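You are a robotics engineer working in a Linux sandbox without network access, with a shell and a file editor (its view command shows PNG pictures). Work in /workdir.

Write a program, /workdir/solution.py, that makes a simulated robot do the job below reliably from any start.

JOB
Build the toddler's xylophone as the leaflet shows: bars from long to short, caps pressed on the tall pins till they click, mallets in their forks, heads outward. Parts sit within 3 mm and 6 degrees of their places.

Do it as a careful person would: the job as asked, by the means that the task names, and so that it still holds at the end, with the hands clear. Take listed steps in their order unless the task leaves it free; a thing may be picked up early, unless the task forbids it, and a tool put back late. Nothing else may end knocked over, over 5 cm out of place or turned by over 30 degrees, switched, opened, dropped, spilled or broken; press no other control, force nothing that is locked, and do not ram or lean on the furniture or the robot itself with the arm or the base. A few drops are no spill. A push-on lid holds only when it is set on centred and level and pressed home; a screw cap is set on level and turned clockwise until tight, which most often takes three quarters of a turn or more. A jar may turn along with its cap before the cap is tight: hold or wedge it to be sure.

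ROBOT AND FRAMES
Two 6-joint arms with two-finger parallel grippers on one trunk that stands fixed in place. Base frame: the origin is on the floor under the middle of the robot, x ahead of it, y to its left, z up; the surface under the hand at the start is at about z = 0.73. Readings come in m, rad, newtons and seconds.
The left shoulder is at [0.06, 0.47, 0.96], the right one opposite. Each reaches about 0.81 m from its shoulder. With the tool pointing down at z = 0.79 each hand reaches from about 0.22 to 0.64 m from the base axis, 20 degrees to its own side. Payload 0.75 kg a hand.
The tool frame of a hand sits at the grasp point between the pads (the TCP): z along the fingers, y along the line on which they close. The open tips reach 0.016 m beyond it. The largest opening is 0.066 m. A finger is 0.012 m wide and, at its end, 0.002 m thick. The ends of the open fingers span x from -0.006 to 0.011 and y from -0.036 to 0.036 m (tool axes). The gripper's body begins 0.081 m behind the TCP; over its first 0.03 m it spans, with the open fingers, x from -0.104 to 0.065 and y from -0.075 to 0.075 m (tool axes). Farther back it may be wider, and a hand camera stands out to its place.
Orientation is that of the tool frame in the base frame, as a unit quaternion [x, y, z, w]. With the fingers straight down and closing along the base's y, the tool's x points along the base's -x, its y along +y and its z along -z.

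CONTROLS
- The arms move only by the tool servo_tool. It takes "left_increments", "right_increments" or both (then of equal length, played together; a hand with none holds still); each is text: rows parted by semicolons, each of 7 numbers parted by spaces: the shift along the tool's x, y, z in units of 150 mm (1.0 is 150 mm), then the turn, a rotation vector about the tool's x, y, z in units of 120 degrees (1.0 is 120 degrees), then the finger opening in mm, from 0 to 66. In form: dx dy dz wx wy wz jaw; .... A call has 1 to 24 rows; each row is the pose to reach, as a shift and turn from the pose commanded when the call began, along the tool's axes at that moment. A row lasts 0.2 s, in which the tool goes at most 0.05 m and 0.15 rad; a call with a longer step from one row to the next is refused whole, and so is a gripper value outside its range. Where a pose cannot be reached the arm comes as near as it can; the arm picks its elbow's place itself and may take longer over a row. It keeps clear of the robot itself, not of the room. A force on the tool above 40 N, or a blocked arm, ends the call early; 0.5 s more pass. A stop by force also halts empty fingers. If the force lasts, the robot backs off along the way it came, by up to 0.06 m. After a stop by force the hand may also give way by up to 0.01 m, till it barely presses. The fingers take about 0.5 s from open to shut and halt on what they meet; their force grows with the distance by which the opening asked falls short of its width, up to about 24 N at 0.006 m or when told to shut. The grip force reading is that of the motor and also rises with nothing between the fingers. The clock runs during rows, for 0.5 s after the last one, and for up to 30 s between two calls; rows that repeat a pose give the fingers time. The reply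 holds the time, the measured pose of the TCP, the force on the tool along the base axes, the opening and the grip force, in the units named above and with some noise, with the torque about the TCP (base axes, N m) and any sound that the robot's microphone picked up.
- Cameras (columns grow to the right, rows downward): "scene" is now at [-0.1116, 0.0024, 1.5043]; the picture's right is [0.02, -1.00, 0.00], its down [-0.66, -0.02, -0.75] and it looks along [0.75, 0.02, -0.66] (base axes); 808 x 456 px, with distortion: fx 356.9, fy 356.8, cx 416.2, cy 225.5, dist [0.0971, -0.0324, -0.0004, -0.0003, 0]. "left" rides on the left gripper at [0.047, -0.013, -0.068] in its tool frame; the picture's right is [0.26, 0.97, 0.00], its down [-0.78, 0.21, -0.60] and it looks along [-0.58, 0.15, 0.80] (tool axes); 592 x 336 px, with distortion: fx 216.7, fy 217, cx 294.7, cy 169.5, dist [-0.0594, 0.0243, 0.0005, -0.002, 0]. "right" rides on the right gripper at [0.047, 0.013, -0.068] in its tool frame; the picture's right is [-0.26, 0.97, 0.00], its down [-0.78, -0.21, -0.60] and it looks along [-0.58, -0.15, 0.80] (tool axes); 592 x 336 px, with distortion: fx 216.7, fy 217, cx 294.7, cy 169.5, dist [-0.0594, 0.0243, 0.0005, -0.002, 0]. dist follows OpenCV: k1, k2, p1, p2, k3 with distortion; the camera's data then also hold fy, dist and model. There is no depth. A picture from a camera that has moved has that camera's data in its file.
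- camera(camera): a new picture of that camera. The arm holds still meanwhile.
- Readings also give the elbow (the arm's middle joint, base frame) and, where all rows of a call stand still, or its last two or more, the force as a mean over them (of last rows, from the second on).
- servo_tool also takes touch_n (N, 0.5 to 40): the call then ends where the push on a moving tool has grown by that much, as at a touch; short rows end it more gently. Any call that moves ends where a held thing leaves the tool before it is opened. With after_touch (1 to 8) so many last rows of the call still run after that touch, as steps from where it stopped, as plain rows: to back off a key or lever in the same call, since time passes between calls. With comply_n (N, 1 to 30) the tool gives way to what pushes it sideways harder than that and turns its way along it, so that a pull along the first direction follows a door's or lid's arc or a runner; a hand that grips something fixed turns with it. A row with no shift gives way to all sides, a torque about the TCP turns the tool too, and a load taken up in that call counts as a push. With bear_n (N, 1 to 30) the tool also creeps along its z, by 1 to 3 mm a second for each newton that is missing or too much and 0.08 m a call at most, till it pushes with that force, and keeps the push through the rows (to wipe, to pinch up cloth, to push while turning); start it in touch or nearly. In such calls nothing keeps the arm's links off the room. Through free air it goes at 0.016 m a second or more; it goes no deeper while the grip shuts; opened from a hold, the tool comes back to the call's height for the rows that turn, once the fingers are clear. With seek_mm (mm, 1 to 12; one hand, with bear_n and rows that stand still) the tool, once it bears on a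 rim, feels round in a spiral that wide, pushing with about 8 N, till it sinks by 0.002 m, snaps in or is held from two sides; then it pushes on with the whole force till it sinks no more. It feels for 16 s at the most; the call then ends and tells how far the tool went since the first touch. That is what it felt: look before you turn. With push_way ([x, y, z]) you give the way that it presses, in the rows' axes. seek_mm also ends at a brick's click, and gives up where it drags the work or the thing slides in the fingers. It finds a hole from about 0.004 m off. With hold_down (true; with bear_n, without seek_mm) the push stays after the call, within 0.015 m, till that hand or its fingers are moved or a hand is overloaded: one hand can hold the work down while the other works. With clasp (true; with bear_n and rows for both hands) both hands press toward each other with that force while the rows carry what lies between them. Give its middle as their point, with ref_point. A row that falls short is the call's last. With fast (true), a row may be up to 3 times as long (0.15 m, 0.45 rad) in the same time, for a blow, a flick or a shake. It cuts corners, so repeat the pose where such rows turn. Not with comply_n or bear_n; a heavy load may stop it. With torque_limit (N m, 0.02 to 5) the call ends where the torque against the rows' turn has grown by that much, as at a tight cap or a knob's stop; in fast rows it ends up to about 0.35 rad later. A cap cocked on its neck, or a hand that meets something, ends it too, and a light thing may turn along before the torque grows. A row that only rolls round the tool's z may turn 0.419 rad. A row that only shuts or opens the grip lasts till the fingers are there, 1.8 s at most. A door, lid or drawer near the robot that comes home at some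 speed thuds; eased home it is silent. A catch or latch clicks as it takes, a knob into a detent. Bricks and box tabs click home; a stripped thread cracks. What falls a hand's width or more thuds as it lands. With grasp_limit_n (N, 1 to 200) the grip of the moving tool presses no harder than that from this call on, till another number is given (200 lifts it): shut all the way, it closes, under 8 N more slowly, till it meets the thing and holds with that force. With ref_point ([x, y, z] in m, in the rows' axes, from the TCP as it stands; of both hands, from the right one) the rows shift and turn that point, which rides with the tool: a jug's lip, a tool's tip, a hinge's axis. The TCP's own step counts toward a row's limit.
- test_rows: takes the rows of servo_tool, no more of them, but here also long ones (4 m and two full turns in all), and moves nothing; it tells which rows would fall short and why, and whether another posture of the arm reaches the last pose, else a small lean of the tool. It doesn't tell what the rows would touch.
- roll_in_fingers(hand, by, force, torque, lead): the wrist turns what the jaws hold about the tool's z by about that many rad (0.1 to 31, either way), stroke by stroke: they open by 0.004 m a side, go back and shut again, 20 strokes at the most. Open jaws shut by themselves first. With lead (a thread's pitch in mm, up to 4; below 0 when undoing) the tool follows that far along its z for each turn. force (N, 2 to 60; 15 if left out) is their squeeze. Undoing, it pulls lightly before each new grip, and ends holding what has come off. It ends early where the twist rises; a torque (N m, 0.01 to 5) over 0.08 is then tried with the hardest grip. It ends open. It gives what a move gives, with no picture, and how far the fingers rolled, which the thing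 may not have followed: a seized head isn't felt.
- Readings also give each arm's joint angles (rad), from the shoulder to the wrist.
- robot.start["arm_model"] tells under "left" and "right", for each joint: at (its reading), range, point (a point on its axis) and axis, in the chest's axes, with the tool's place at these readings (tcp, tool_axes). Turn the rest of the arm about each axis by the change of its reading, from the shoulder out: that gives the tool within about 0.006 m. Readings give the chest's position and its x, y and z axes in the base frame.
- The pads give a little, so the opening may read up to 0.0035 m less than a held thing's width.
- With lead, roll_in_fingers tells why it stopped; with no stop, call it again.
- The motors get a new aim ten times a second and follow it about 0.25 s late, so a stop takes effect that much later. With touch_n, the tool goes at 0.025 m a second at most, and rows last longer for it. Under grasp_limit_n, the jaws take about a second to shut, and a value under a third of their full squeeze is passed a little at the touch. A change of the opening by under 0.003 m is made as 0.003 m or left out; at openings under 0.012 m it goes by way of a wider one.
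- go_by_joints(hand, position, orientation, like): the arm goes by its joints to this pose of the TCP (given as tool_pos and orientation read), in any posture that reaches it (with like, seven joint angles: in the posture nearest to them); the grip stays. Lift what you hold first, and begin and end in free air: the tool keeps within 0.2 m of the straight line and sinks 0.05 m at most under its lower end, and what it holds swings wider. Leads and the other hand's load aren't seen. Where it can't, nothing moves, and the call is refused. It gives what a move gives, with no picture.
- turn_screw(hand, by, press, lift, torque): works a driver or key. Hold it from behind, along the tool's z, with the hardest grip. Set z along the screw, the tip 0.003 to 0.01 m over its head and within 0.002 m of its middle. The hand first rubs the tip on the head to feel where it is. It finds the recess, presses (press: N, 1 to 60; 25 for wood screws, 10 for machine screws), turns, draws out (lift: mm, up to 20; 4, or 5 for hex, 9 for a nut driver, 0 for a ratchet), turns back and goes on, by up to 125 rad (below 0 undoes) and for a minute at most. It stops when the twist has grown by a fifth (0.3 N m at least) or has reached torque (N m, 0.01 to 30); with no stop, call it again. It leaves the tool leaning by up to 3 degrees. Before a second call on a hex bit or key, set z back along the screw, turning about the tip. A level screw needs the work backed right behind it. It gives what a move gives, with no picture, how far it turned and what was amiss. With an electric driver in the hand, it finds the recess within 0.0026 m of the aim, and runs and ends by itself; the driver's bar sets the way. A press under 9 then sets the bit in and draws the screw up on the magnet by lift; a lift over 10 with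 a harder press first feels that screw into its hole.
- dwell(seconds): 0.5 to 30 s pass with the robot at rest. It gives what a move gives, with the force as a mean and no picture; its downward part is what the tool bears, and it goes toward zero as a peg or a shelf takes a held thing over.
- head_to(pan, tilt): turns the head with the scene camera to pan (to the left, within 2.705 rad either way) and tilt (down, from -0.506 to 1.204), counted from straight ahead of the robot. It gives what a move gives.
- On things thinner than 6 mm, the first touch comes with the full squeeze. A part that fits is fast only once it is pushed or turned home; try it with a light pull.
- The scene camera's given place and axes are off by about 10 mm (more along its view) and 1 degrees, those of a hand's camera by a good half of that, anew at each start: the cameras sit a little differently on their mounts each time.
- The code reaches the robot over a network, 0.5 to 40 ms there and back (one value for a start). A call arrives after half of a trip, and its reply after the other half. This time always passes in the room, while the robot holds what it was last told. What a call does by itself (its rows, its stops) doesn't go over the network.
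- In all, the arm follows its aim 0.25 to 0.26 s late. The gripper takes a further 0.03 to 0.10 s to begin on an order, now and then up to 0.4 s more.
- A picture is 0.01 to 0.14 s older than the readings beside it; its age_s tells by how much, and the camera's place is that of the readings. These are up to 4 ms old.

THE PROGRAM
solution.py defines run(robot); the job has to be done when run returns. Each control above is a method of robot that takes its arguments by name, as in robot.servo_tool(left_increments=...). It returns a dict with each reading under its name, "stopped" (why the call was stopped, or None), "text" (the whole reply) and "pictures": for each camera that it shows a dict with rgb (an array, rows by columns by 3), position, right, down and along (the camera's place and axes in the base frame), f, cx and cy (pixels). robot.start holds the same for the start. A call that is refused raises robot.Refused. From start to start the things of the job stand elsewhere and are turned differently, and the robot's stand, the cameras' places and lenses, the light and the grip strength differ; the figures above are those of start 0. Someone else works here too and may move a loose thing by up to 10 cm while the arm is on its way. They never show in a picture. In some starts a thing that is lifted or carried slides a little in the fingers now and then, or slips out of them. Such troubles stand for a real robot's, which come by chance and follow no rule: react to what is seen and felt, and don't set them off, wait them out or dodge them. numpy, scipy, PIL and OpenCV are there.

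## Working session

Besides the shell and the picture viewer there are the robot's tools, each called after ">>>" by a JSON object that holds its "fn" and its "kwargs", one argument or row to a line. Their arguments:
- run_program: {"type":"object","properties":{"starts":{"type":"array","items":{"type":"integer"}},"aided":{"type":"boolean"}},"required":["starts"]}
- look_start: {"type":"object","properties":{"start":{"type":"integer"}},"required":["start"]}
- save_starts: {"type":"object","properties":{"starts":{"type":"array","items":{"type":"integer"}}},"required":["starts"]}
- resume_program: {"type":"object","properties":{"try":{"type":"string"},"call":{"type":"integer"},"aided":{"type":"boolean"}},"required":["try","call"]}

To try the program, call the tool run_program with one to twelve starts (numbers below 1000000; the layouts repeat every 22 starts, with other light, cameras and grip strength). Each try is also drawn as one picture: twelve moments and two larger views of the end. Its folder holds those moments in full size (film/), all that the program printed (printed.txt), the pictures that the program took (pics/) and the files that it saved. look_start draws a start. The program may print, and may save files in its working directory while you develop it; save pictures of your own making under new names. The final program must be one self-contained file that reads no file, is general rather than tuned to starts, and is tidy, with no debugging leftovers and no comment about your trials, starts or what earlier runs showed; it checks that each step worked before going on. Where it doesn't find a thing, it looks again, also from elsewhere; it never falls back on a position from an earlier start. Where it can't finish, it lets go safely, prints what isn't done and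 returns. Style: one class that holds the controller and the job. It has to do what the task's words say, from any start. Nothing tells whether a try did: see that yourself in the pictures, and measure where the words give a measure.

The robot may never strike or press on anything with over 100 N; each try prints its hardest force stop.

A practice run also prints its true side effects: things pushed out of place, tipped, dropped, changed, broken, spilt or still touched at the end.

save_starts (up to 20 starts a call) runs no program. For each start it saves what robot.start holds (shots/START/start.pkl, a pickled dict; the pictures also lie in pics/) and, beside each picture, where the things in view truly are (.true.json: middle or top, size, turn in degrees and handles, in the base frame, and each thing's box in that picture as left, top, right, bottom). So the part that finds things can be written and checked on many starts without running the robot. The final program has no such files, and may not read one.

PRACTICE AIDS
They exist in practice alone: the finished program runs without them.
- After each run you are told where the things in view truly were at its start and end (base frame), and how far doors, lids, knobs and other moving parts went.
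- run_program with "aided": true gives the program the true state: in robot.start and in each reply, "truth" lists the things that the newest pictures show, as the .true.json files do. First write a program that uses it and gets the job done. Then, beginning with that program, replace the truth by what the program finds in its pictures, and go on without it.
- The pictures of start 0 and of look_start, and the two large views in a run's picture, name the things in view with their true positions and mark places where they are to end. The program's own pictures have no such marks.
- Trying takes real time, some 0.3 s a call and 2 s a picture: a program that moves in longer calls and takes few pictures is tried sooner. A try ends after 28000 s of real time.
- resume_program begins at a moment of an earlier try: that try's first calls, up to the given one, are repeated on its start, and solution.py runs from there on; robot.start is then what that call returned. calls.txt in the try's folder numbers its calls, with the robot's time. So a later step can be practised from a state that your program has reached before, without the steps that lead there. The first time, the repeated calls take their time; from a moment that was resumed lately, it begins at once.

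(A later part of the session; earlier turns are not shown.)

```bash
cd /workdir && cat src/a_geometry.py src/b_models.py
```

```text
"""Builds the toy xylophone: bars on the pins, caps on the tall pins, mallets in the forks.

The arms' readings are calibrated against the xylophone's frame, and every part is measured
with a hand camera before it is gripped and again in the grip. Lengths are in metres; the
world's axes are those of the robot's base, with z counted from the top of the mat.
"""
from functools import partial
from types import SimpleNamespace

import cv2
import numpy as np
from scipy import ndimage
from scipy.spatial.transform import Rotation

MM = 0.001
DEG = np.pi / 180
EX, EY, EZ = np.eye(3)


# ---------------------------------------------------------------- poses

def turn(vector):
    return Rotation.from_rotvec(vector).as_matrix()


def about(axis, angle):
    return turn(np.multiply.outer(angle, axis))


def pose(rotation, position):
    shape = np.broadcast_shapes(np.shape(rotation)[:-2], np.shape(position)[:-1])
    T = np.zeros(shape + (4, 4))
    T[..., :3, :3], T[..., :3, 3], T[..., 3, 3] = rotation, position, 1
    return T


def shift(x=0.0, y=0.0, z=0.0):
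    return pose(np.eye(3), [x, y, z])


def flat(x, y, z, yaw):
    return pose(about(EZ, yaw), [x, y, z])


def heading(T):
    return np.arctan2(T[1, 0], T[0, 0])


def inv(T):
    return np.linalg.inv(T)


def apply(T, points):
    return np.asarray(points) @ np.swapaxes(T[..., :3, :3], -1, -2) + (
        T[:3, 3] if T.ndim == 2 else T[..., None, :3, 3])


def from_twist(x):
    return pose(turn(x[..., 3:]), x[..., :3])


def to_twist(T):
    return np.concatenate([T[..., :3, 3], Rotation.from_matrix(T[..., :3, :3]).as_rotvec()], -1)


def length(v):
    return np.linalg.norm(v, axis=-1)


def unit(v):
    return v / np.maximum(length(v), 1e-12)[..., None]


def grid(*axes):
    """All combinations of the values, one to a row."""
    return np.stack(np.meshgrid(*axes, indexing="ij"), -1).reshape(-1, len(axes))


def spread(millimetres, degrees):
    """Covariance of a pose from its standard deviations."""
    return np.diag(np.r_[np.ones(3) * millimetres * MM, np.ones(3) * degrees * DEG] ** 2)


def spread_in(R, millimetres, degrees):
    """The same in a thing's own axes R, from standard deviations along the outer axes."""
    both = np.kron(np.eye(2), R[:3, :3])
    return both.T @ spread(np.array(millimetres), np.array(degrees)) @ both


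def leaning(azimuth, tilt):
    """The tool's axes when it leans by tilt toward azimuth, with its camera on top."""
    return about(EZ, azimuth) @ about(EY, -np.asarray(tilt)) @ np.diag([1.0, -1.0, -1.0])


# ---------------------------------------------------------------- the arms

HANDS = ("left", "right")
SIDE = {"left": 1, "right": -1}
SHOULDER = {"left": np.array([0.06, 0.47, 0.96]), "right": np.array([0.06, -0.47, 0.96])}
UPPER_ARM, FOREARM, HAND_LENGTH = 0.3059, 0.3, 0.2
JOINT_LOW = np.array([-1.7, -1.0, 0.22, -2.2, 0.25, -3.0])
JOINT_HIGH = np.array([1.7, 1.40, 2.7, 2.2, 2.1, 3.0])
JOINT_SPARE = np.array([0.1, 0.014, 0.12, 0.3, 0.15, 0.04])      # beyond the working range, short of the stops
JOINT_ZERO = np.array([0, 0.1974, -0.1974, 0, 0, 0])
MOUNT = {"left": from_twist(np.r_[0.0474, -0.013, -0.0677, np.radians([-31.15, -23.96, 72.41])]),
         "right": from_twist(np.r_[0.0474, 0.013, -0.0677, np.radians([-25.7, -33.38, 100.81])])}


def joint_signs(hand):
    return np.where([1, 0, 0, 1, 0, 1], -SIDE[hand], 1)


def forward(hand, q):
    """The tool's pose in the base frame. The joints turn about z, y, y, z, y, z in turn."""
    upper = about(EZ, q[..., 0]) @ about(EY, q[..., 1])
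    fore = upper @ about(EY, q[..., 2])
    tool = fore @ about(EZ, q[..., 3]) @ about(EY, q[..., 4]) @ about(EZ, q[..., 5])
    reach = UPPER_ARM * upper[..., 2] + FOREARM * fore[..., 2] + HAND_LENGTH * tool[..., 2]
    return pose(tool, SHOULDER[hand] + reach)


def inverse(hand, T):
    """Joint angles for a tool pose, elbow up. Out of reach, the elbow's angle is negative."""
    wrist = T[..., :3, 3] - HAND_LENGTH * T[..., :3, 2] - SHOULDER[hand]
    waist = np.arctan2(wrist[..., 1], wrist[..., 0])
    cosine = ((wrist ** 2).sum(-1) - UPPER_ARM ** 2 - FOREARM ** 2) / (2 * UPPER_ARM * FOREARM)
    elbow = np.arccos(np.clip(cosine, -1, 1)) - np.maximum(cosine - 1, 0)
    shoulder = (np.arctan2(length(wrist[..., :2]), wrist[..., 2])
                - np.arctan2(FOREARM * np.sin(elbow), UPPER_ARM + FOREARM * np.cos(elbow)))
    R = about(EY, -shoulder - elbow) @ about(EZ, -waist) @ T[..., :3, :3]
    return np.stack([waist, shoulder, elbow, np.arctan2(R[..., 1, 2], R[..., 0, 2]),
                     np.arccos(np.clip(R[..., 2, 2], -1, 1)), np.arctan2(R[..., 2, 1], -R[..., 2, 0])], -1)


def leeway(q):
    """How far the joints are from the ends of their working range."""
    return np.minimum(q - JOINT_LOW, JOINT_HIGH - q).min(-1)


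# ---------------------------------------------------------------- shapes of the things
# The frame's own axes: x away from the robot, y to the left, origin under the plate's middle.

MAT_HEIGHT, TABLE = 0.739, -9 * MM
PLATE_NEAR, PLATE_FAR, PLATE_HALF_WIDTH, PLATE_TOP = -91.1 * MM, 93 * MM, 185 * MM, 12 * MM
BAR_NAMES = ("red", "orange", "yellow", "green", "teal", "blue", "purple", "pink")
BAR_LENGTH = 0.16 * 2 ** (-np.array([0, 2, 4, 5, 7, 9, 11, 12]) / 24)
BAR_WIDTH, BAR_THICKNESS, HOLE_RADIUS = 24 * MM, 11 * MM, 3.5 * MM
HOLE_OFFSET = 0.276 * BAR_LENGTH
SLOT_X, SLOT_Y = 33.4 * MM, (3.5 - np.arange(8)) * 44 * MM
DOT_RADIUS = 8.7 * MM
RAILS = ((70.85 * MM, 0.0435), (-3.93 * MM, -0.0443))        # x at the middle, and slope
RAIL_TOP, RAIL_HALF_LENGTH, FELT_HALF_WIDTH = 30.7 * MM, 175.8 * MM, 6 * MM
TALL_PIN, SHORT_PIN = RAIL_TOP + 22 * MM, RAIL_TOP + 16 * MM
CAP_RADIUS, CAP_HEIGHT = 8 * MM, 14 * MM
FORK_X, FORK_Y, FORK_SEAT = -74.5 * MM, (35 * MM, 135 * MM), 15.5 * MM
HEAD_Y, HEAD_RADIUS, HANDLE_RADIUS, HANDLE_LENGTH = 165.3 * MM, 13 * MM, 6.25 * MM, 148 * MM

WOOD = np.array([185.0, 150.0, 100.0])
DOT_COLOURS = np.array([[170, 35, 20], [205, 115, 15], [195, 160, 30], [80, 125, 40],
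                        [45, 125, 105], [45, 80, 120], [110, 60, 120], [195, 125, 115]], float)
BAR_HUES = np.array([9, 27.5, 44.4, 88, 167, 208.5, 292, 359])
BAR_SATURATIONS = np.array([0.86, 0.82, 0.71, 0.59, 0.54, 0.42, 0.34, 0.31])
BAR_CHROMAS = np.array([145, 160, 150, 72, 68, 60, 42, 62])


def box(T, half):
    return SimpleNamespace(T=T, half=np.asarray(half, float))


def moved(T, boxes):
    return [box(T @ b.T, b.half) for b in boxes]


def fork_boxes(x, y, floor):
    return [box(shift(x, y, floor + 11 * MM), np.array([12.5, 5, 11]) * MM)]


def frame_boxes():
    boxes = [box(shift(3 * MM, 0, PLATE_TOP / 2), [94 * MM, PLATE_HALF_WIDTH, PLATE_TOP / 2])]
    for x, slope in RAILS:
        boxes.append(box(flat(x, 0, RAIL_TOP / 2, -slope), [7 * MM, RAIL_HALF_LENGTH, RAIL_TOP / 2]))
    for y, offset in zip(SLOT_Y, HOLE_OFFSET):
        for x, top in ((SLOT_X + offset, TALL_PIN), (SLOT_X - offset, SHORT_PIN)):
            boxes.append(box(shift(x, y, (top + RAIL_TOP) / 2), [2.5 * MM, 2.5 * MM, (top - RAIL_TOP) / 2]))
    for y in FORK_Y:
        boxes += fork_boxes(FORK_X, y, PLATE_TOP) + fork_boxes(FORK_X, -y, PLATE_TOP)
    return boxes


def bar_boxes(index):
    return [box(np.eye(4), [BAR_LENGTH[index] / 2, BAR_WIDTH / 2, BAR_THICKNESS / 2])]


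def cap_boxes():
    return [box(np.eye(4), [0.9 * CAP_RADIUS, 0.9 * CAP_RADIUS, CAP_HEIGHT / 2])]


def mallet_boxes():
    """The mallet's origin is the middle of its head; the handle points along -x."""
    return [box(np.eye(4), [0.9 * HEAD_RADIUS] * 3),
            box(shift(-HANDLE_LENGTH / 2), [HANDLE_LENGTH / 2, HANDLE_RADIUS, HANDLE_RADIUS])]


def corners_of(boxes):
    return np.array([apply(b.T, grid(*[(-1, 1)] * 3) * b.half) for b in boxes])


def finger_pieces(jaw):
    """The fingers as convex pieces of eight corners each, in the tool's axes, tips first."""
    # Each cut: z, the x of its lower side, and x and y of its upper inner and outer corner.
    cuts = np.array([[16, -1, 9.1, -0.2, 9.1, 2], [-16, -12.4, 19, 2.5, 15.8, 15.7],
                     [-45, -22.6, 27, 5.5, 21.5, 30], [-72, -27, 27, 10, 24, 36]]) * MM
    rings = np.stack([cuts[:, [1, 3, 0]], cuts[:, [1, 5, 0]], cuts[:, [2, 3, 0]], cuts[:, [4, 5, 0]]], 1) + jaw / 2 * EY
    return np.array([rings[k:k + 2].reshape(8, 3) * [1, side, 1] for k in range(3) for side in (1, -1)])


def body_pieces(hand):
    """The rest of the hand, a little larger than life: rail, motor, wrist, camera and camera block."""
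    spans = np.array([[[-30, 30], [-79, 79], [-105, -69]], [[-30, 30], [-28, 28], [-150, -100]],
                      [[-45, 45], [-45, 45], [-240, -140]], [[25, 65], [0, 26 * SIDE[hand]], [-88, -62]],
                      [[-85, -25], [-15, 15], [-145, -115]]]) * MM
    block = box(pose(about(EY, 25 * DEG), np.array([-88, 0, -117]) * MM), np.array([24, 24, 17]) * MM)
    return np.concatenate([[grid(*span) for span in spans], corners_of([block])])


def clearances(pieces, poses, boxes, enough=0.04):
    """For each pose, the least gap between the convex pieces and the boxes (by separating axes)."""
    back = inv(np.array([b.T for b in boxes]))
    halves = np.array([b.half for b in boxes])
    ends = np.array([(a, a + bit) for bit in (1, 2, 4) for a in range(8) if not a & bit]).T
    gaps = np.full(len(poses), enough)
    for first in range(0, len(poses), 50):
        corners = apply(back @ poses[first:first + 50, None], pieces.reshape(-1, 3))
        corners = corners.reshape(corners.shape[:2] + pieces.shape)
        rough = (np.maximum(corners.min(3), -corners.max(3)) - halves[:, None]).max(-1)
        at, which, piece = np.nonzero(rough < enough)
        near = corners[at, which, piece]
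        edges = near[:, ends[1]] - near[:, ends[0]]
        faces = np.cross(edges[:, [0, 3, 4, 7, 0, 3]], edges[:, [4, 7, 8, 11, 8, 11]])
        axes = unit(np.concatenate([faces] + [np.cross(edges, axis) for axis in (EX, EY, EZ)], 1) + 1e-12)
        spans = axes @ np.swapaxes(near, 1, 2)
        fine = np.maximum(spans.min(2), -spans.max(2)) - (abs(axes) * halves[which, None]).sum(-1)
        np.minimum.at(gaps, first + at, np.maximum(fine.max(1, initial=-1), rough[at, which, piece]))
    return gaps


# ---------------------------------------------------------------- outlines for fitting
# An outline has a row for each point: its place, the edge's direction, the way out of the thing,
# and the mix of colours that grows outward (zeros where any change of colour will do).

def edge(a, b, outward, mix=(0, 0, 0), step=4 * MM):
    a, b = np.asarray(a, float), np.asarray(b, float)
    count = max(2, int(length(b - a) / step))
    points = a + np.outer((np.arange(count) + 0.5) / count, b - a)
    return np.c_[points, np.tile(np.r_[unit(b - a), outward, mix], (count, 1))]


def ring(centre, radius, mix=(0, 0, 0), count=16):
    angle = np.arange(count) * 2 * np.pi / count
    out = np.c_[np.cos(angle), np.sin(angle), 0 * angle]
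    return np.c_[centre + radius * out, np.cross(EZ, out), out, np.tile(mix, (count, 1))]


def frame_outline(eye):
    rows, widening = [], RAILS[0][1] * PLATE_HALF_WIDTH
    corners = np.array([[PLATE_FAR - widening, -PLATE_HALF_WIDTH, 0], [PLATE_FAR + widening, PLATE_HALF_WIDTH, 0],
                        [PLATE_NEAR, PLATE_HALF_WIDTH, 0], [PLATE_NEAR, -PLATE_HALF_WIDTH, 0]])
    for a, b in zip(corners, np.roll(corners, -1, 0)):
        rounded, out = 12 * MM * unit(b - a), np.cross(unit(b - a), EZ)
        level = EZ * (PLATE_TOP if (eye - a) @ out < 0 else 0)
        rows.append(edge(a + rounded + level, b - rounded + level, out, (-0.8, -0.2, 0.3)))
    for x, slope in RAILS:
        middle, along = np.array([x, 0, RAIL_TOP]), RAIL_HALF_LENGTH * np.array([slope, 1, 0])
        for side in (1, -1):
            across = side * FELT_HALF_WIDTH * EX
            rows.append(edge(middle + across - along, middle + across + along, side * EX, (0.6, 0.4, 0)))
            end = middle + side * along
            rows.append(edge(end - 4 * MM * EX, end + 4 * MM * EX, side * EY, (0.6, 0.4, 0), 2 * MM))
    for y, colour in zip(SLOT_Y, DOT_COLOURS):
        mix = WOOD - colour
        rows.append(ring([SLOT_X, y, PLATE_TOP], DOT_RADIUS, unit(mix - 0.7 * WOOD * (mix @ WOOD) / (WOOD @ WOOD))))
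    return np.vstack(rows)


def finger_outline(jaw, eye):
    rows, lighter = [], (0.5, 0.3, 0.4)
    for side in (1, -1):
        def at(x, y, z):
            return np.array([x * MM, side * (jaw / 2 + y * MM), z * MM])
        rows.append(edge(at(9.5, 2.67, 14.1), at(14.26, 12.9, -9.6), EX, lighter, 1.3 * MM))
        if side * eye[1] < jaw / 2 - 2 * MM:
            rows.append(edge(at(-1.7, 0.11, 13.2), at(-16.44, 4.22, -27.7), -EX, lighter, 1.8 * MM))
            rows.append(edge(at(7.2, -0.17, 16), at(1.3, -0.17, 16), EZ, lighter, 0.9 * MM))
    return np.vstack(rows)


def bar_outline(index, eye):
    half = np.array([BAR_LENGTH[index], BAR_WIDTH, BAR_THICKNESS]) / 2
    rows = []
    for along, first, second in ((0, 1, 2), (1, 2, 0), (2, 0, 1)):
        for signs in grid((1, -1), (1, -1)):
            out = np.zeros(3)
            out[[first, second]] = signs
            facing = (eye - out * half) * out > 0
            if facing.sum() == 1:
                reach = np.eye(3)[along] * (half - 1.5 * MM)
                rows.append(edge(out * half - reach, out * half + reach, out, step=(3 if along == 0 else 1.5) * MM))
    for end in (1, -1):
        rows.append(ring([end * HOLE_OFFSET[index], 0, np.copysign(half[2], eye[2])], HOLE_RADIUS, count=14))
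    return np.vstack(rows)


def rod_outline(eye, radius, low, high, count, step):
    """The silhouette of a cylinder along z."""
    rows = []
    for end, z in ((-1, low), (1, high)):
        rim = ring([0, 0, z], radius, count=count)
        rim = rim[(((eye - rim[:, :3]) * rim[:, 6:9]).sum(1) > 0) != ((eye[2] - z) * end > 0)]
        rim[:, 8] = end
        rows.append(rim)
    if length(eye[:2]) > radius:
        for angle in np.arctan2(eye[1], eye[0]) + np.array([1, -1]) * np.arccos(radius / length(eye[:2])):
            out = np.array([np.cos(angle), np.sin(angle), 0])
            rows.append(edge(radius * out + low * EZ, radius * out + high * EZ, out, step=step))
    return np.vstack(rows)


def cap_outline(eye):
    """A cap's hole is at its -z end."""
    return rod_outline(eye, CAP_RADIUS, -CAP_HEIGHT / 2, CAP_HEIGHT / 2, 40, 2.5 * MM)


def mallet_outline(eye):
    lying = about(EY, -90 * DEG)
    handle = rod_outline(eye @ lying, HANDLE_RADIUS, HEAD_RADIUS + 2 * MM, HANDLE_LENGTH, 20, 2.5 * MM)
    handle = handle[handle[:, 2] > HEAD_RADIUS + 2.5 * MM]
    sine = HEAD_RADIUS / length(eye)
    head = ring([0, 0, HEAD_RADIUS * sine], HEAD_RADIUS * np.sqrt(1 - sine ** 2), count=48)
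    facing = turn(unit(np.cross(EZ, eye)) * np.arccos(unit(eye)[2]))
    return np.vstack([(rows.reshape(-1, 4, 3) @ R.T).reshape(-1, 12) for rows, R in ((handle, lying), (head, facing))])


def new_part(kind, index=None):
    """A part's pose T is None while it isn't known. Its seat is set once it has been put in place."""
    name, boxes, outline, width = {
        "bar": lambda: (BAR_NAMES[index] + " bar", bar_boxes(index), partial(bar_outline, index), BAR_WIDTH),
        "cap": lambda: ("cap", cap_boxes(), cap_outline, 2 * CAP_RADIUS),
        "mallet": lambda: ("mallet", mallet_boxes(), mallet_outline, 2 * HEAD_RADIUS)}[kind]()
    return SimpleNamespace(kind=kind, index=index, name=name, boxes=boxes, outline=outline, width=width,
                           T=None, seat=None, quality=0)
```

```bash
cd /workdir && cat src/c_vision.py
```

```text
# ---------------------------------------------------------------- pictures

def make_view(picture, T, balance):
    """A picture with its lens and the camera's pose T; `free` marks what the hand doesn't hide."""
    image = picture["rgb"].astype(np.float32) * np.float32(balance)
    return SimpleNamespace(image=image, T=T, free=np.ones(image.shape[:2], np.uint8),
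                           focal=np.array([picture["f"], picture["fy"]]),
                           centre=np.array([picture["cx"], picture["cy"]]), lens=picture["dist"])


def project(view, points):
    """Pixels of points given in the camera's axes."""
    depth = np.maximum(points[..., 2], 1e-4)
    x, y = points[..., 0] / depth, points[..., 1] / depth
    r = np.minimum(x * x + y * y, 4)
    k1, k2, p1, p2, k3 = view.lens
    gain = 1 + r * (k1 + r * (k2 + r * k3))
    bent = np.stack([x * gain + 2 * p1 * x * y + p2 * (r + 2 * x * x),
                     y * gain + p1 * (r + 2 * y * y) + 2 * p2 * x * y], -1)
    return np.clip(bent * view.focal + view.centre, -1e4, 1e4)


def pixels_of(view, points):
    return project(view, apply(inv(view.T), points))


def on_level(view, pixels, height):
    """The points at that height which the pixels show."""
    normalized = (np.float64(pixels).reshape(-1, 1, 2) - view.centre) / view.focal
    rays = cv2.undistortPoints(normalized, np.eye(3), np.asarray(view.lens))[:, 0]
    rays = np.c_[rays, np.ones(len(rays))] @ view.T[:3, :3].T
    return view.T[:3, 3] + rays * ((height - view.T[2, 3]) / np.minimum(rays[:, 2], -0.02))[:, None]


def sample(image, pixels, smooth=cv2.INTER_CUBIC):
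    if not pixels.size:
        return np.zeros(pixels.shape[:-1] + image.shape[2:], image.dtype)
    rows = np.float32(pixels).reshape(-1, pixels.shape[-2], 2)
    values = cv2.remap(image, rows, None, smooth, borderMode=cv2.BORDER_REPLICATE)
    return values.reshape(pixels.shape[:-1] + image.shape[2:])


def in_sight(view, pixels):
    size = np.array(view.free.shape[::-1])
    inside = ((pixels > 3) & (pixels < size - 4)).all(-1)
    return inside & (sample(view.free, pixels, cv2.INTER_NEAREST) > 0)


def hide(view, corners, margin=3):
    """Marks the convex thing with these corners, in the camera's axes, as being in the way."""
    points = corners[:, None] + (corners - corners[:, None]) * np.linspace(0, 0.5, 9)[:, None, None, None]
    points = points.reshape(-1, 3)
    points = points[length(points[:, :2]) < 2.5 * points[:, 2]]
    if len(points) > 2:
        outline = cv2.convexHull(np.int32(np.round(project(view, points))))
        cv2.fillConvexPoly(view.free, outline, 0)
        cv2.polylines(view.free, [outline], True, 0, 2 * margin)


def shadowed(points, eye, boxes):
    """Which points lie behind one of the boxes, seen from the eye."""
    if not boxes:
        return np.zeros(len(points), bool)
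    back = inv(np.array([b.T for b in boxes]))
    half = np.array([b.half for b in boxes])[:, None] + MM
    start = apply(back, points)
    ray = unit(apply(back, eye[None]) - start) + 1e-9
    first, second = (-half - start) / ray, (half - start) / ray
    enter, leave = np.minimum(first, second).max(-1), np.maximum(first, second).min(-1)
    return ((enter < leave) & (leave > 3 * MM)).any(0)


def traced(view, outline, T, boxes):
    """The outline's rows that no box hides, with their pixels and outward normals."""
    to_camera = inv(view.T) @ T
    rows = outline(inv(to_camera)[:3, 3])
    rows = rows[~shadowed(apply(T, rows[:, :3]), view.T[:3, 3], boxes)]
    pixels = project(view, apply(to_camera, rows[:, :3]))
    along, out = (project(view, apply(to_camera, rows[:, :3] + 1e-4 * rows[:, k:k + 3])) - pixels for k in (3, 6))
    normals = unit(along)[:, ::-1] * [1, -1]
    return rows, pixels, normals * np.where((normals * out).sum(1) < 0, -1, 1)[:, None]


def steepness(change, mixes):
    return np.where(mixes.any(-1), (change * mixes).sum(-1), length(change) * 0.7)


def find_edges(image, pixels, normals, mixes, reach):
    """Looks along each normal for the nearest strong edge: its offset in pixels, and if there is one."""
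    steps = np.arange(-reach - 1.5, reach + 1.51, 0.25)
    line = pixels[:, None] + normals[:, None] * steps[:, None]
    profile = np.mean([sample(image, line + k * normals[:, None, ::-1] * [1, -1]) for k in (-0.8, 0, 0.8)], 0)
    slope = ndimage.gaussian_filter1d(profile, 2, axis=1, order=1) * 4
    strength = steepness(slope, mixes[:, None])
    peak = (strength[:, 5:-5] >= strength[:, 4:-6]) & (strength[:, 5:-5] >= strength[:, 6:-4])
    weighted = strength[:, 5:-5] * peak * np.exp(-0.5 * (steps[5:-5] / reach) ** 2)
    best, each = np.argmax(weighted, 1) + 5, np.arange(len(pixels))
    before, top, after = (strength[each, best + k] for k in (-1, 0, 1))
    offsets = steps[best] + 0.25 * np.clip(0.5 * (before - after) / (before - 2 * top + after - 1e-9), -1, 1)
    return offsets, (weighted.max(1) > 0) & (top > 5)


def fit_outline(views, outline, expected, covariance, reaches, start=None, boxes=()):
    """Moves a thing's pose till its outline lies on the edges in the views.

    The covariance, in the thing's own axes, tells how far it may be from the expected pose.
    The result has the pose, its covariance, and the number and share of the points that agree.
    """
    T = expected if start is None else start
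    prior = inv(covariance)
    information, count, total = prior, 0, 1
    for reach in reaches:
        slopes, offsets, total = [np.zeros((0, 6))], [np.zeros(0)], 0
        for view in views:
            rows, pixels, normals = traced(view, outline, T, boxes)
            keep = in_sight(view, pixels)
            if keep.sum() < 3:
                continue
            rows, pixels, normals = rows[keep], pixels[keep], normals[keep]
            offset, found = find_edges(view.image, pixels, normals, rows[:, 9:], reach)
            to_camera = inv(view.T) @ T
            pull = np.stack([((project(view, apply(to_camera, rows[:, :3] + 1e-5 * axis)) - pixels) * normals).sum(1)
                             for axis in (EX, EY, EZ)], -1) / 1e-5
            slopes.append(np.c_[pull, np.cross(rows[:, :3], pull)][found])
            offsets.append(offset[found])
            total += len(rows)
        slopes, offsets = np.vstack(slopes), np.concatenate(offsets)
        astray, step = to_twist(inv(expected) @ T), np.zeros(6)
        for scale in (2, 1, 0.5, 0.3, 0.3):
            weights = 1 / (1 + ((offsets - slopes @ step) / (scale * reach)) ** 2) / (0.3 + 0.2 * reach) ** 2
            information = slopes.T @ (slopes * weights[:, None]) + prior
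            step = np.linalg.solve(information, slopes.T @ (weights * offsets) - prior @ astray)
        T = T @ from_twist(step)
        count = int((abs(offsets - slopes @ step) < 0.7).sum())
    return SimpleNamespace(T=T, covariance=inv(information), count=count, share=count / max(total, 1))


def best_placements(views, outline, candidates, count=1, blur=2.5):
    """Of poses that are turned much alike, those that lay the outline on the strongest edges."""
    scores = np.zeros(len(candidates))
    for view in views:
        rows, _, normals = traced(view, outline, candidates[len(candidates) // 2], ())
        every = max(1, len(rows) // 120)
        rows, across = rows[::every], blur * normals[::every]
        soft = cv2.GaussianBlur(view.image, (0, 0), blur)
        for first in range(0, len(candidates), 4000):
            pixels = project(view, apply(inv(view.T) @ candidates[first:first + 4000], rows[:, :3]))
            rise = sample(soft, pixels + across, cv2.INTER_LINEAR) - sample(soft, pixels - across, cv2.INTER_LINEAR)
            strength = np.sqrt(np.clip(steepness(rise, rows[:, 9:]), 0, 60))
            scores[first:first + 4000] += (strength * in_sight(view, pixels)).sum(1)
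    best = []
    for _ in range(count):
        best.append(candidates[np.argmax(scores)])
        scores[length(candidates[:, :3, 3] - best[-1][:3, 3]) < 0.02] = 0
    return best


# ---------------------------------------------------------------- finding the parts

def colouring(rgb):
    """Hue in degrees, chroma and saturation."""
    red, green, blue = np.moveaxis(rgb, -1, 0)
    first, second = red - (green + blue) / 2, 0.866 * (green - blue)
    return np.degrees(np.arctan2(second, first)), np.hypot(first, second), 1 - rgb.min(-1) / (rgb.max(-1) + 1)


def hue_gap(first, second):
    return abs((first - second + 180) % 360 - 180)


def colour_at(view, points):
    """The middling colour of those of the points that are in sight, or None."""
    pixels = pixels_of(view, points)
    pixels = pixels[in_sight(view, pixels)]
    return np.median(sample(view.image, pixels, cv2.INTER_LINEAR), 0) if len(pixels) > 2 else None


def patches(view, mask, height):
    """The patches of a mask, laid on a level: middle, heading, length, width and area of each."""
    mask = cv2.morphologyEx(np.uint8(mask) & view.free, cv2.MORPH_OPEN, np.ones((3, 3), np.uint8))
    for contour in cv2.findContours(mask, cv2.RETR_EXTERNAL, cv2.CHAIN_APPROX_SIMPLE)[0]:
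        if cv2.contourArea(contour) > 20:
            points = np.float32(on_level(view, contour, height)[:, :2] / MM)
            middle, sides, angle = cv2.minAreaRect(points)
            if length(np.array(middle) * MM - view.T[:2, 3]) < 1.7 * (view.T[2, 3] - height):
                yield SimpleNamespace(middle=np.array(middle) * MM, heading=(angle + 90 * (sides[1] > sides[0])) * DEG,
                                      long=max(sides) * MM, wide=min(sides) * MM, area=cv2.contourArea(points) * MM ** 2)


def bar_named(view, index, T):
    """Tells whether the face that a bar at T would show has that bar's colour."""
    eye = apply(inv(T), view.T[:3, 3])
    face = grid(np.linspace(-0.45, 0.45, 24) * BAR_LENGTH[index], (-7 * MM, 7 * MM), [np.copysign(5 * MM, eye[2])])
    colour = colour_at(view, apply(T, face))
    if colour is None:
        return False
    hue, chroma, saturation = colouring(colour)
    gaps = np.hypot(hue_gap(hue, BAR_HUES) / 12, (saturation - BAR_SATURATIONS) / 0.3)
    return gaps.argmin() == index and gaps.min() < 2.5 and chroma > 0.45 * BAR_CHROMAS[index]


def bar_guesses(view, index, floor):
    """Poses where patches of the bar's colour and shape lie, best first."""
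    hue, chroma, _ = view.colours
    near = hue_gap(hue, BAR_HUES[index]) < (11, 8, 9, 30, 22, 16, 35, 18)[index]
    guesses, full = [], BAR_LENGTH[index]
    for level in (1.1, 0.9, 0.72, 0.55, 0.4):
        for patch in patches(view, near & (chroma > level * BAR_CHROMAS[index]), BAR_THICKNESS):
            if 0.04 < patch.long < full + 0.025 and 0.016 < patch.wide < 0.045 and patch.area > 0.6 * patch.long * patch.wide:
                guesses.append((abs(patch.long - full) / 3 + abs(patch.wide - BAR_WIDTH), patch))
    taken = []
    for _, patch in sorted(guesses, key=lambda guess: guess[0]):
        if all(length(patch.middle - other) > 0.025 for other in taken):
            taken.append(patch.middle)
            height = floor(patch.middle) + BAR_THICKNESS
            top = on_level(view, pixels_of(view, np.r_[patch.middle, BAR_THICKNESS]), height)[0]
            slack = max(full - patch.long, 0) / 2 + 6 * MM
            moves = grid(np.arange(-slack, slack, 1.5 * MM), np.arange(-6, 7, 1.5) * MM, np.arange(-4, 5, 2) * DEG)
            around = flat(*top[:2], height - BAR_THICKNESS / 2, patch.heading) @ pose(about(EZ, moves[:, 2]), moves * [1, 1, 0])
            yield best_placements([view], partial(bar_outline, index), around, blur=1.3)[0]


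def cap_coloured(view, T):
    """Tells whether a cap at T would be whitish, and stand out from what is round it."""
    across = ring(np.zeros(3), 1, count=16)[:, :3] @ view.T[:3, :3].T
    inside = colour_at(view, T[:3, 3] + 5 * MM * across)
    pixels = pixels_of(view, T[:3, 3] + 15 * MM * across)
    if inside is None or not (inside[2] > 0.7 * inside[1] > 60 and 0.82 * inside[0] < inside[1] < 1.1 * inside[0]):
        return False
    return (length(sample(view.image, pixels, cv2.INTER_LINEAR) - inside) > 25).mean() > 0.7


def cap_guesses(view, floor):
    """Places of whitish spots of a cap's size."""
    white, taken = view.smooth.min(-1), []
    pale = view.colours[2] < 0.33
    for level in (95, 120, 145, 170):
        for patch in patches(view, pale & (white > level), CAP_HEIGHT / 2):
            if 9 * MM < patch.wide < 24 * MM and patch.long < 40 * MM and all(length(patch.middle - other) > 0.012 for other in taken):
                taken.append(patch.middle)
                seen = pixels_of(view, np.r_[patch.middle, CAP_HEIGHT / 2])
                yield on_level(view, seen, floor(patch.middle) + CAP_HEIGHT / 2)[0]


def hole_shown(view, T):
    """Looks at the end of a cap that faces the camera: has it a hole? None if no end can be seen."""
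    eye = apply(inv(T), view.T[:3, 3])
    middle = np.copysign(CAP_HEIGHT / 2, eye[2]) * EZ
    if abs(unit(eye - middle)[2]) < 0.35 or not in_sight(view, pixels_of(view, apply(T, [middle])))[0]:
        return None
    spots = apply(T, middle + grid(*[np.arange(-2, 2.1, 0.5) * MM] * 2, [0]))
    rim = colour_at(view, apply(T, ring(middle, 5.5 * MM)[:, :3]))
    return None if rim is None else bool(sample(view.image, pixels_of(view, spots)).sum(-1).min() < 0.7 * rim.sum())


def mallet_guesses(view, floor):
    """Poses of mallets with their heads at round red patches."""
    hue, chroma, saturation = view.colours
    for patch in patches(view, (hue_gap(hue, 6) < 13) & (saturation > 0.5) & (chroma > 45), FORK_SEAT):
        if 16 * MM < patch.wide < 36 * MM and patch.long < 50 * MM:
            height = floor(patch.middle) + FORK_SEAT
            head = on_level(view, pixels_of(view, np.r_[patch.middle, FORK_SEAT]), height)[0]
            turned = pose(about(EZ, np.arange(0, 360, 1.5) * DEG), head)
            pixels = project(view, apply(inv(view.T) @ turned, grid(-np.arange(0.02, 0.14, 0.005), (0, 0.011, -0.011), [0])))
            warmth = (sample(view.smooth, pixels, cv2.INTER_LINEAR) @ [1, 0.5, -1]).reshape(len(turned), -1, 3)
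            ridge = np.clip(warmth[..., 0] - warmth[..., 1:].max(-1), -10, 40) * in_sight(view, pixels)[:, ::3]
            yield turned[ridge.sum(1).argmax()]
```

```bash
cd /workdir && cat src/d_control.py
```

```text
# ---------------------------------------------------------------- the controller and the job

class Setback(Exception):
    """A step didn't work out; the job looks at things afresh and goes on."""


class XylophoneBuilder:
    # What is estimated: for each arm its joint offsets, its base's place and its camera's mount,
    # and then the frame's x, y and heading.
    ARM_STATE = {"left": slice(0, 15), "right": slice(15, 30)}
    FRAME_STATE = slice(30, 33)
    ARM_DOUBT = np.r_[np.array([1.5, 1.5, 1.5, 3, 3, 3]) * DEG, np.array([2, 2, 6]) * MM, [0.5 * MM] * 3, [0.3 * DEG] * 3]
    FRAME_DOUBT = np.array([0.03, 0.03, 5 * DEG])

    def __init__(self, robot):
        self.robot = robot
        self.reading = robot.start
        self.command = {hand: self.joints(hand) for hand in HANDS}
        self.jaw = {hand: 66 * MM for hand in HANDS}
        # How far each joint trails its command when it has moved down and when it has moved up.
        self.trails = {hand: np.array([[-6, -33, -22, -7, -5, -7], [6, -3, -4, 7, 4, 7]]) * 0.001 for hand in HANDS}
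        self.correction = {hand: np.eye(4) for hand in HANDS}
        self.anchored = {hand: False for hand in HANDS}
        self.held = {hand: None for hand in HANDS}
        self.surroundings = []
        self.mount = dict(MOUNT)
        self.balance = {hand: np.ones(3) for hand in HANDS}
        self.state = np.zeros(33)
        self.doubt = np.diag(np.r_[self.ARM_DOUBT, self.ARM_DOUBT, self.FRAME_DOUBT] ** 2)

    # ------------------------------------------------------------ where the hands are

    def joints(self, hand):
        """The joint angles as the motors read them, made finer by the reading of the tool's pose."""
        q = np.delete(self.reading[hand + "_joint angles"], 2) * joint_signs(hand) + JOINT_ZERO
        read = pose(Rotation.from_quat(self.reading[hand + "_orientation"]).as_matrix(), self.reading[hand + "_tool_pos"])
        misses = to_twist(inv(read) @ forward(hand, q + 1e-6 * np.eye(7, 6, -1))) * np.repeat([12, 1], 3)
        slopes = (misses[1:] - misses[0]).T / 1e-6
        return q - np.linalg.solve(slopes.T @ slopes + np.eye(6), slopes.T @ misses[0])

    def tool_at(self, hand, q, state=None):
        """Where the tool truly is when the motors read q."""
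        arm = (self.state if state is None else state)[self.ARM_STATE[hand]]
        return shift(*(arm[6:9] - MAT_HEIGHT * EZ)) @ forward(hand, q + arm[:6])

    def joints_for(self, hand, T):
        arm = self.state[self.ARM_STATE[hand]]
        q = inverse(hand, shift(*(MAT_HEIGHT * EZ - arm[6:9])) @ T)
        out_of_reach = q[..., 2] <= 0
        q = q - arm[:6]
        q[..., 2] = np.where(out_of_reach, np.minimum(q[..., 2], 0), q[..., 2])
        q[..., 5] = (q[..., 5] + np.pi) % (2 * np.pi) - np.pi
        return q

    def tool(self, hand):
        return self.correction[hand] @ self.tool_at(hand, self.joints(hand))

    def camera_mount(self, hand, state=None):
        return from_twist((self.state if state is None else state)[self.ARM_STATE[hand]][9:]) @ self.mount[hand]

    def frame(self, state=None):
        x, y, yaw = (self.state if state is None else state)[self.FRAME_STATE]
        return flat(x, y, 0, yaw)

    # ------------------------------------------------------------ moving

    def call(self, control, **arguments):
        reply = getattr(self.robot, control)(**arguments)
        if "left_tool_pos" in reply:
            self.reading = reply
        return reply

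    def send(self, hand, rows, **options):
        """Plays joint commands, one to a row. Returns False if the robot cut the move short."""
        for first in range(0, len(rows), 24):
            poses = forward(hand, np.vstack([self.command[hand], rows[first:first + 24]]))
            strides = to_twist(inv(poses[:-1]) @ poses[1:])
            fast = bool(length(strides[:, :3]).max() > 0.049 or length(strides[:, 3:]).max() > 0.147)
            steps = to_twist(inv(poses[0]) @ poses[1:]) / np.repeat([0.15, 120 * DEG], 3)
            text = "; ".join(" ".join(f"{v:.6f}" for v in step) + f" {self.jaw[hand] / MM:.1f}" for step in steps)
            reply = self.call("servo_tool", **{hand + "_increments": text}, fast=fast, **options)
            self.command[hand] = np.array(rows[first:first + 24][-1])
            if reply["stopped"]:
                self.command[hand], self.anchored[hand] = self.joints(hand), False
                return False
        return True

    def weight(self, q):
        """The shoulder's trail grows with the arm's outreach."""
        scale = np.ones_like(q)
        scale[..., 1] = np.maximum(0.3, (np.sin(q[..., 1]) + np.sin(q[..., 1] + q[..., 2])) / 1.85)
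        return scale

    def follow(self, hand, waypoints, pace, rest=1):
        """Runs through joint readings, leading each joint by its trail. Pace 1 is 0.2 m a second."""
        corners = np.vstack([self.joints(hand), waypoints])
        at = np.linspace(0, len(corners) - 1, 40 * len(corners))
        path = np.stack([np.interp(at, np.arange(len(corners)), column) for column in corners.T], -1)
        poses = forward(hand, path)
        steps = to_twist(inv(poses[:-1]) @ poses[1:])
        effort = np.max([length(steps[:, :3]) / 0.04, length(steps[:, 3:]) / 0.14,
                         abs(np.diff(path, axis=0)).max(1) / 0.2], 0) / pace
        done = np.r_[0, np.cumsum(effort + 1e-9)]
        ramp = np.ones(1)
        while ramp.sum() < done[-1] or (pace > 1 and len(ramp) < 3):
            count = np.arange(len(ramp) + 1) + 1
            ramp = np.minimum(1, np.minimum(count, count[::-1]) / (1 + pace))
        marks = np.r_[0, np.cumsum(ramp)] / ramp.sum() * done[-1]
        path = np.stack([np.interp(marks, done, column) for column in path.T], -1)
        back, forth = self.trails[hand][:, None] * self.weight(path)
        lead, rows = np.clip(self.command[hand] - path[0], back[0], forth[0]), []
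        for k in range(1, len(path)):
            way = (path[k] - path[k - 1]) * len(path)
            lead = np.where(way > 0.0005, forth[k], np.where(way < -0.0005, back[k], lead))
            if k == 1 and abs(path[0] + lead - self.command[hand])[:3].max() > 0.004:
                rows.append(path[0] + lead)
            rows.append(path[k] + lead)
        rows = np.clip(rows + rows[-1:] * rest, JOINT_LOW - JOINT_SPARE, JOINT_HIGH + JOINT_SPARE)
        return self.send(hand, rows)

    def glide(self, hand, goal, point=(0, 0, 0), pace=0.5, free=True):
        """Moves the tool straight to a pose nearby and returns by how much a point of it misses.

        The wrist sticks and slips, so its small turns are left out and the arm makes up for them.
        A move that is free of contact also shows how far the joints trail at present.
        """
        start, here = self.joints(hand), self.tool(hand)
        twist, back = to_twist(inv(here) @ goal), inv(self.correction[hand])
        poses = back @ here @ from_twist(np.outer([0.25, 0.5, 0.75, 1], twist))
        path = self.joints_for(hand, poses)
        path[:, 5] = start[5] + (path[:, 5] - start[5] + np.pi) % (2 * np.pi) - np.pi
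        path = np.where((abs(path[-1] - start) < 0.012) & (np.arange(6) > 2), start, path)
        for _ in range(3):
            path = np.clip(path, JOINT_LOW - JOINT_SPARE, JOINT_HIGH + JOINT_SPARE)
            spots = apply(self.tool_at(hand, (path + 1e-5 * np.eye(4, 6, -1)[:, None]).reshape(-1, 6)), [point])
            spots = spots.reshape(4, -1, 3)
            slopes = (spots[1:] - spots[0]).transpose(1, 2, 0) / 1e-5
            path[:, :3] += (np.linalg.pinv(slopes, 0.02) @ (apply(poses, [point])[:, 0] - spots[0])[..., None])[..., 0]
        if not self.follow(hand, path, pace):
            raise Setback("a move was cut short: " + str(self.reading["stopped"]))
        if free:
            end = self.joints(hand)
            for joint in np.flatnonzero(abs(path[-1] - start)[:3] > 0.0005):
                way = int(path[-1, joint] > path[-2, joint])
                self.trails[hand][way, joint] = (self.command[hand] - end)[joint] / self.weight(end)[joint]
        return apply(self.tool(hand), point) - apply(goal, point)

    def anchor(self, hand):
        """Gives the arm an absolute command, so that the increments that follow count from a known pose."""
        q = self.command[hand]
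        T = forward(hand, q)
        like = (q - JOINT_ZERO) * joint_signs(hand)
        self.call("go_by_joints", hand=hand, position=T[:3, 3].tolist(),
                  orientation=Rotation.from_matrix(T[:3, :3]).as_quat().tolist(), like=np.insert(like, 2, 0).tolist())
        self.anchored[hand] = True

    def hand_pieces(self, hand, jaw=None):
        return np.concatenate([finger_pieces(self.jaw[hand] if jaw is None else jaw), body_pieces(hand)])

    def obstacles(self):
        return self.surroundings + moved(self.frame(), frame_boxes())

    def raised(self, hand, q, height):
        """Joint angles for the tool that much higher, and drawn in a little."""
        T = forward(hand, q)
        inward = unit((SHOULDER[hand] - T[:3, 3]) * [1, 1, 0])
        above = inverse(hand, shift(*(height * (EZ + 0.25 * inward))) @ T)
        above[5] = q[5] + (above[5] - q[5] + np.pi) % (2 * np.pi) - np.pi
        return np.clip(above, JOINT_LOW, JOINT_HIGH)

    def travel(self, hand, goal, pace=2.0):
        """Takes the hand through free air to a pose, by the lowest way that keeps clear of everything."""
        if not self.anchored[hand]:
            self.anchor(hand)
        self.correction[hand] = np.eye(4)
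        start, end = self.joints(hand), np.clip(self.joints_for(hand, goal), JOINT_LOW, JOINT_HIGH)
        pieces, boxes = self.hand_pieces(hand), self.obstacles()
        if self.held[hand]:
            pieces = np.concatenate([pieces, corners_of(moved(self.held[hand].in_hand, self.held[hand].boxes))])
        ends = clearances(pieces, self.tool_at(hand, np.array([start, end])), boxes)
        ways = []
        for height in (0, 0.03, 0.06, 0.1, 0.15, 0.21):
            corners = np.array([start, self.raised(hand, start, height), self.raised(hand, end, height), end])
            path = np.vstack([np.linspace(a, b, n) for a, b, n in zip(corners, corners[1:], (4, 30, 4))])
            poses = self.tool_at(hand, path)
            wanted = np.minimum(0.03, np.min([gap - 2 * MM + 0.15 * length(poses[:, :3, 3] - T[:3, 3])
                                              for gap, T in zip(ends, poses[[0, -1]])], 0))
            ways.append(((clearances(pieces, poses, boxes) - wanted).min(), corners))
            if ways[-1][0] >= 0:
                break
        if not self.follow(hand, max(ways, key=lambda way: way[0])[1][1:], pace):
            raise Setback("a move was cut short: " + str(self.reading["stopped"]))

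    # ------------------------------------------------------------ looking

    def look(self, hand):
        picture = self.call("camera", camera=hand)["pictures"][hand]
        q = self.joints(hand)
        view = make_view(picture, self.tool(hand) @ self.camera_mount(hand), self.balance[hand])
        view.hand, view.q, view.jaw = hand, q, self.reading[hand + "_grip_width"]
        return view

    def cover_fingers(self, view):
        for piece in finger_pieces(view.jaw):
            hide(view, apply(inv(self.camera_mount(view.hand)), piece))

    def find_mount(self, views):
        """Measures where a camera sits on its hand from the outline of the fingers."""
        hand = views[0].hand
        views = [SimpleNamespace(**{**vars(view), "T": MOUNT[hand], "free": np.ones_like(view.free)}) for view in views]
        steps = np.arange(-16.5, 17, 1.5) * MM

        def outline(eye):
            return finger_outline(views[0].jaw, eye)

        start = best_placements(views, outline, pose(np.eye(3), grid(steps, steps, steps)), blur=2)[0]
        fit = fit_outline(views, outline, np.eye(4), spread(5, 0.35), (5, 4, 3, 2, 1.5, 1.5), start)
        self.mount[hand] = inv(fit.T) @ MOUNT[hand]
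        return fit

    def sight_frame(self, view, search=False):
        """Fits the frame in a view and refines the estimates by it. Tells whether the frame was found."""
        hand, arm = view.hand, self.ARM_STATE[view.hand]

        def camera(state):
            return self.tool_at(hand, view.q, state) @ self.camera_mount(hand, state)

        view.T, frame = camera(self.state), self.frame()
        slopes = np.array([to_twist(inv(frame) @ view.T @ inv(camera(state)) @ self.frame(state))
                           for state in self.state + 1e-6 * np.eye(33)]).T / 1e-6
        play = slopes[:, arm][:, 9:] @ spread(0.4, 0.15) @ slopes[:, arm][:, 9:].T
        boxes = self.view_blockers()
        reaches, starts, loosened = (4, 3, 2, 1.5), [frame], self.doubt.copy()
        loosened[self.FRAME_STATE, self.FRAME_STATE] += np.diag((self.FRAME_DOUBT * (1 if search else 0.1)) ** 2)
        if search:
            steps = np.arange(-0.12, 0.121, 0.004)
            moves = grid(steps, steps, np.arange(-15, 16, 3) * DEG)
            starts = best_placements([view], frame_outline, frame @ pose(about(EZ, moves[:, 2]), moves * [1, 1, 0]), 6)
            reaches = (8, 6, 5, 4, 3, 2, 1.5)
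        covariance = slopes @ loosened @ slopes.T + play
        fit = max((fit_outline([view], frame_outline, frame, covariance, reaches, start, moved(start @ inv(frame), boxes))
                   for start in starts), key=lambda fit: fit.count * fit.share)
        carried = moved(fit.T @ inv(frame), boxes)
        view.fit = fit
        if fit.share < (0.7 if search else 0.55) or fit.count < 40:
            return False
        surprise = to_twist(inv(frame) @ fit.T)
        settled = slopes @ self.doubt @ slopes.T + play
        view.chi = surprise @ np.linalg.solve(settled + fit.covariance, surprise)
        if surprise @ np.linalg.solve(settled + fit.covariance, surprise) < 25:
            covariance = settled
            fit = fit_outline([view], frame_outline, frame, covariance, (1.5,), fit.T, carried)
        else:
            self.doubt = loosened
        gain = self.doubt @ slopes.T @ inv(covariance)
        self.state = self.state + gain @ to_twist(inv(frame) @ fit.T)
        self.doubt = self.doubt - gain @ (covariance - fit.covariance) @ gain.T
        view.T = self.frame() @ inv(fit.T) @ view.T
        return True

    def view_blockers(self):
        return moved(self.frame(), frame_boxes()[1:])
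```

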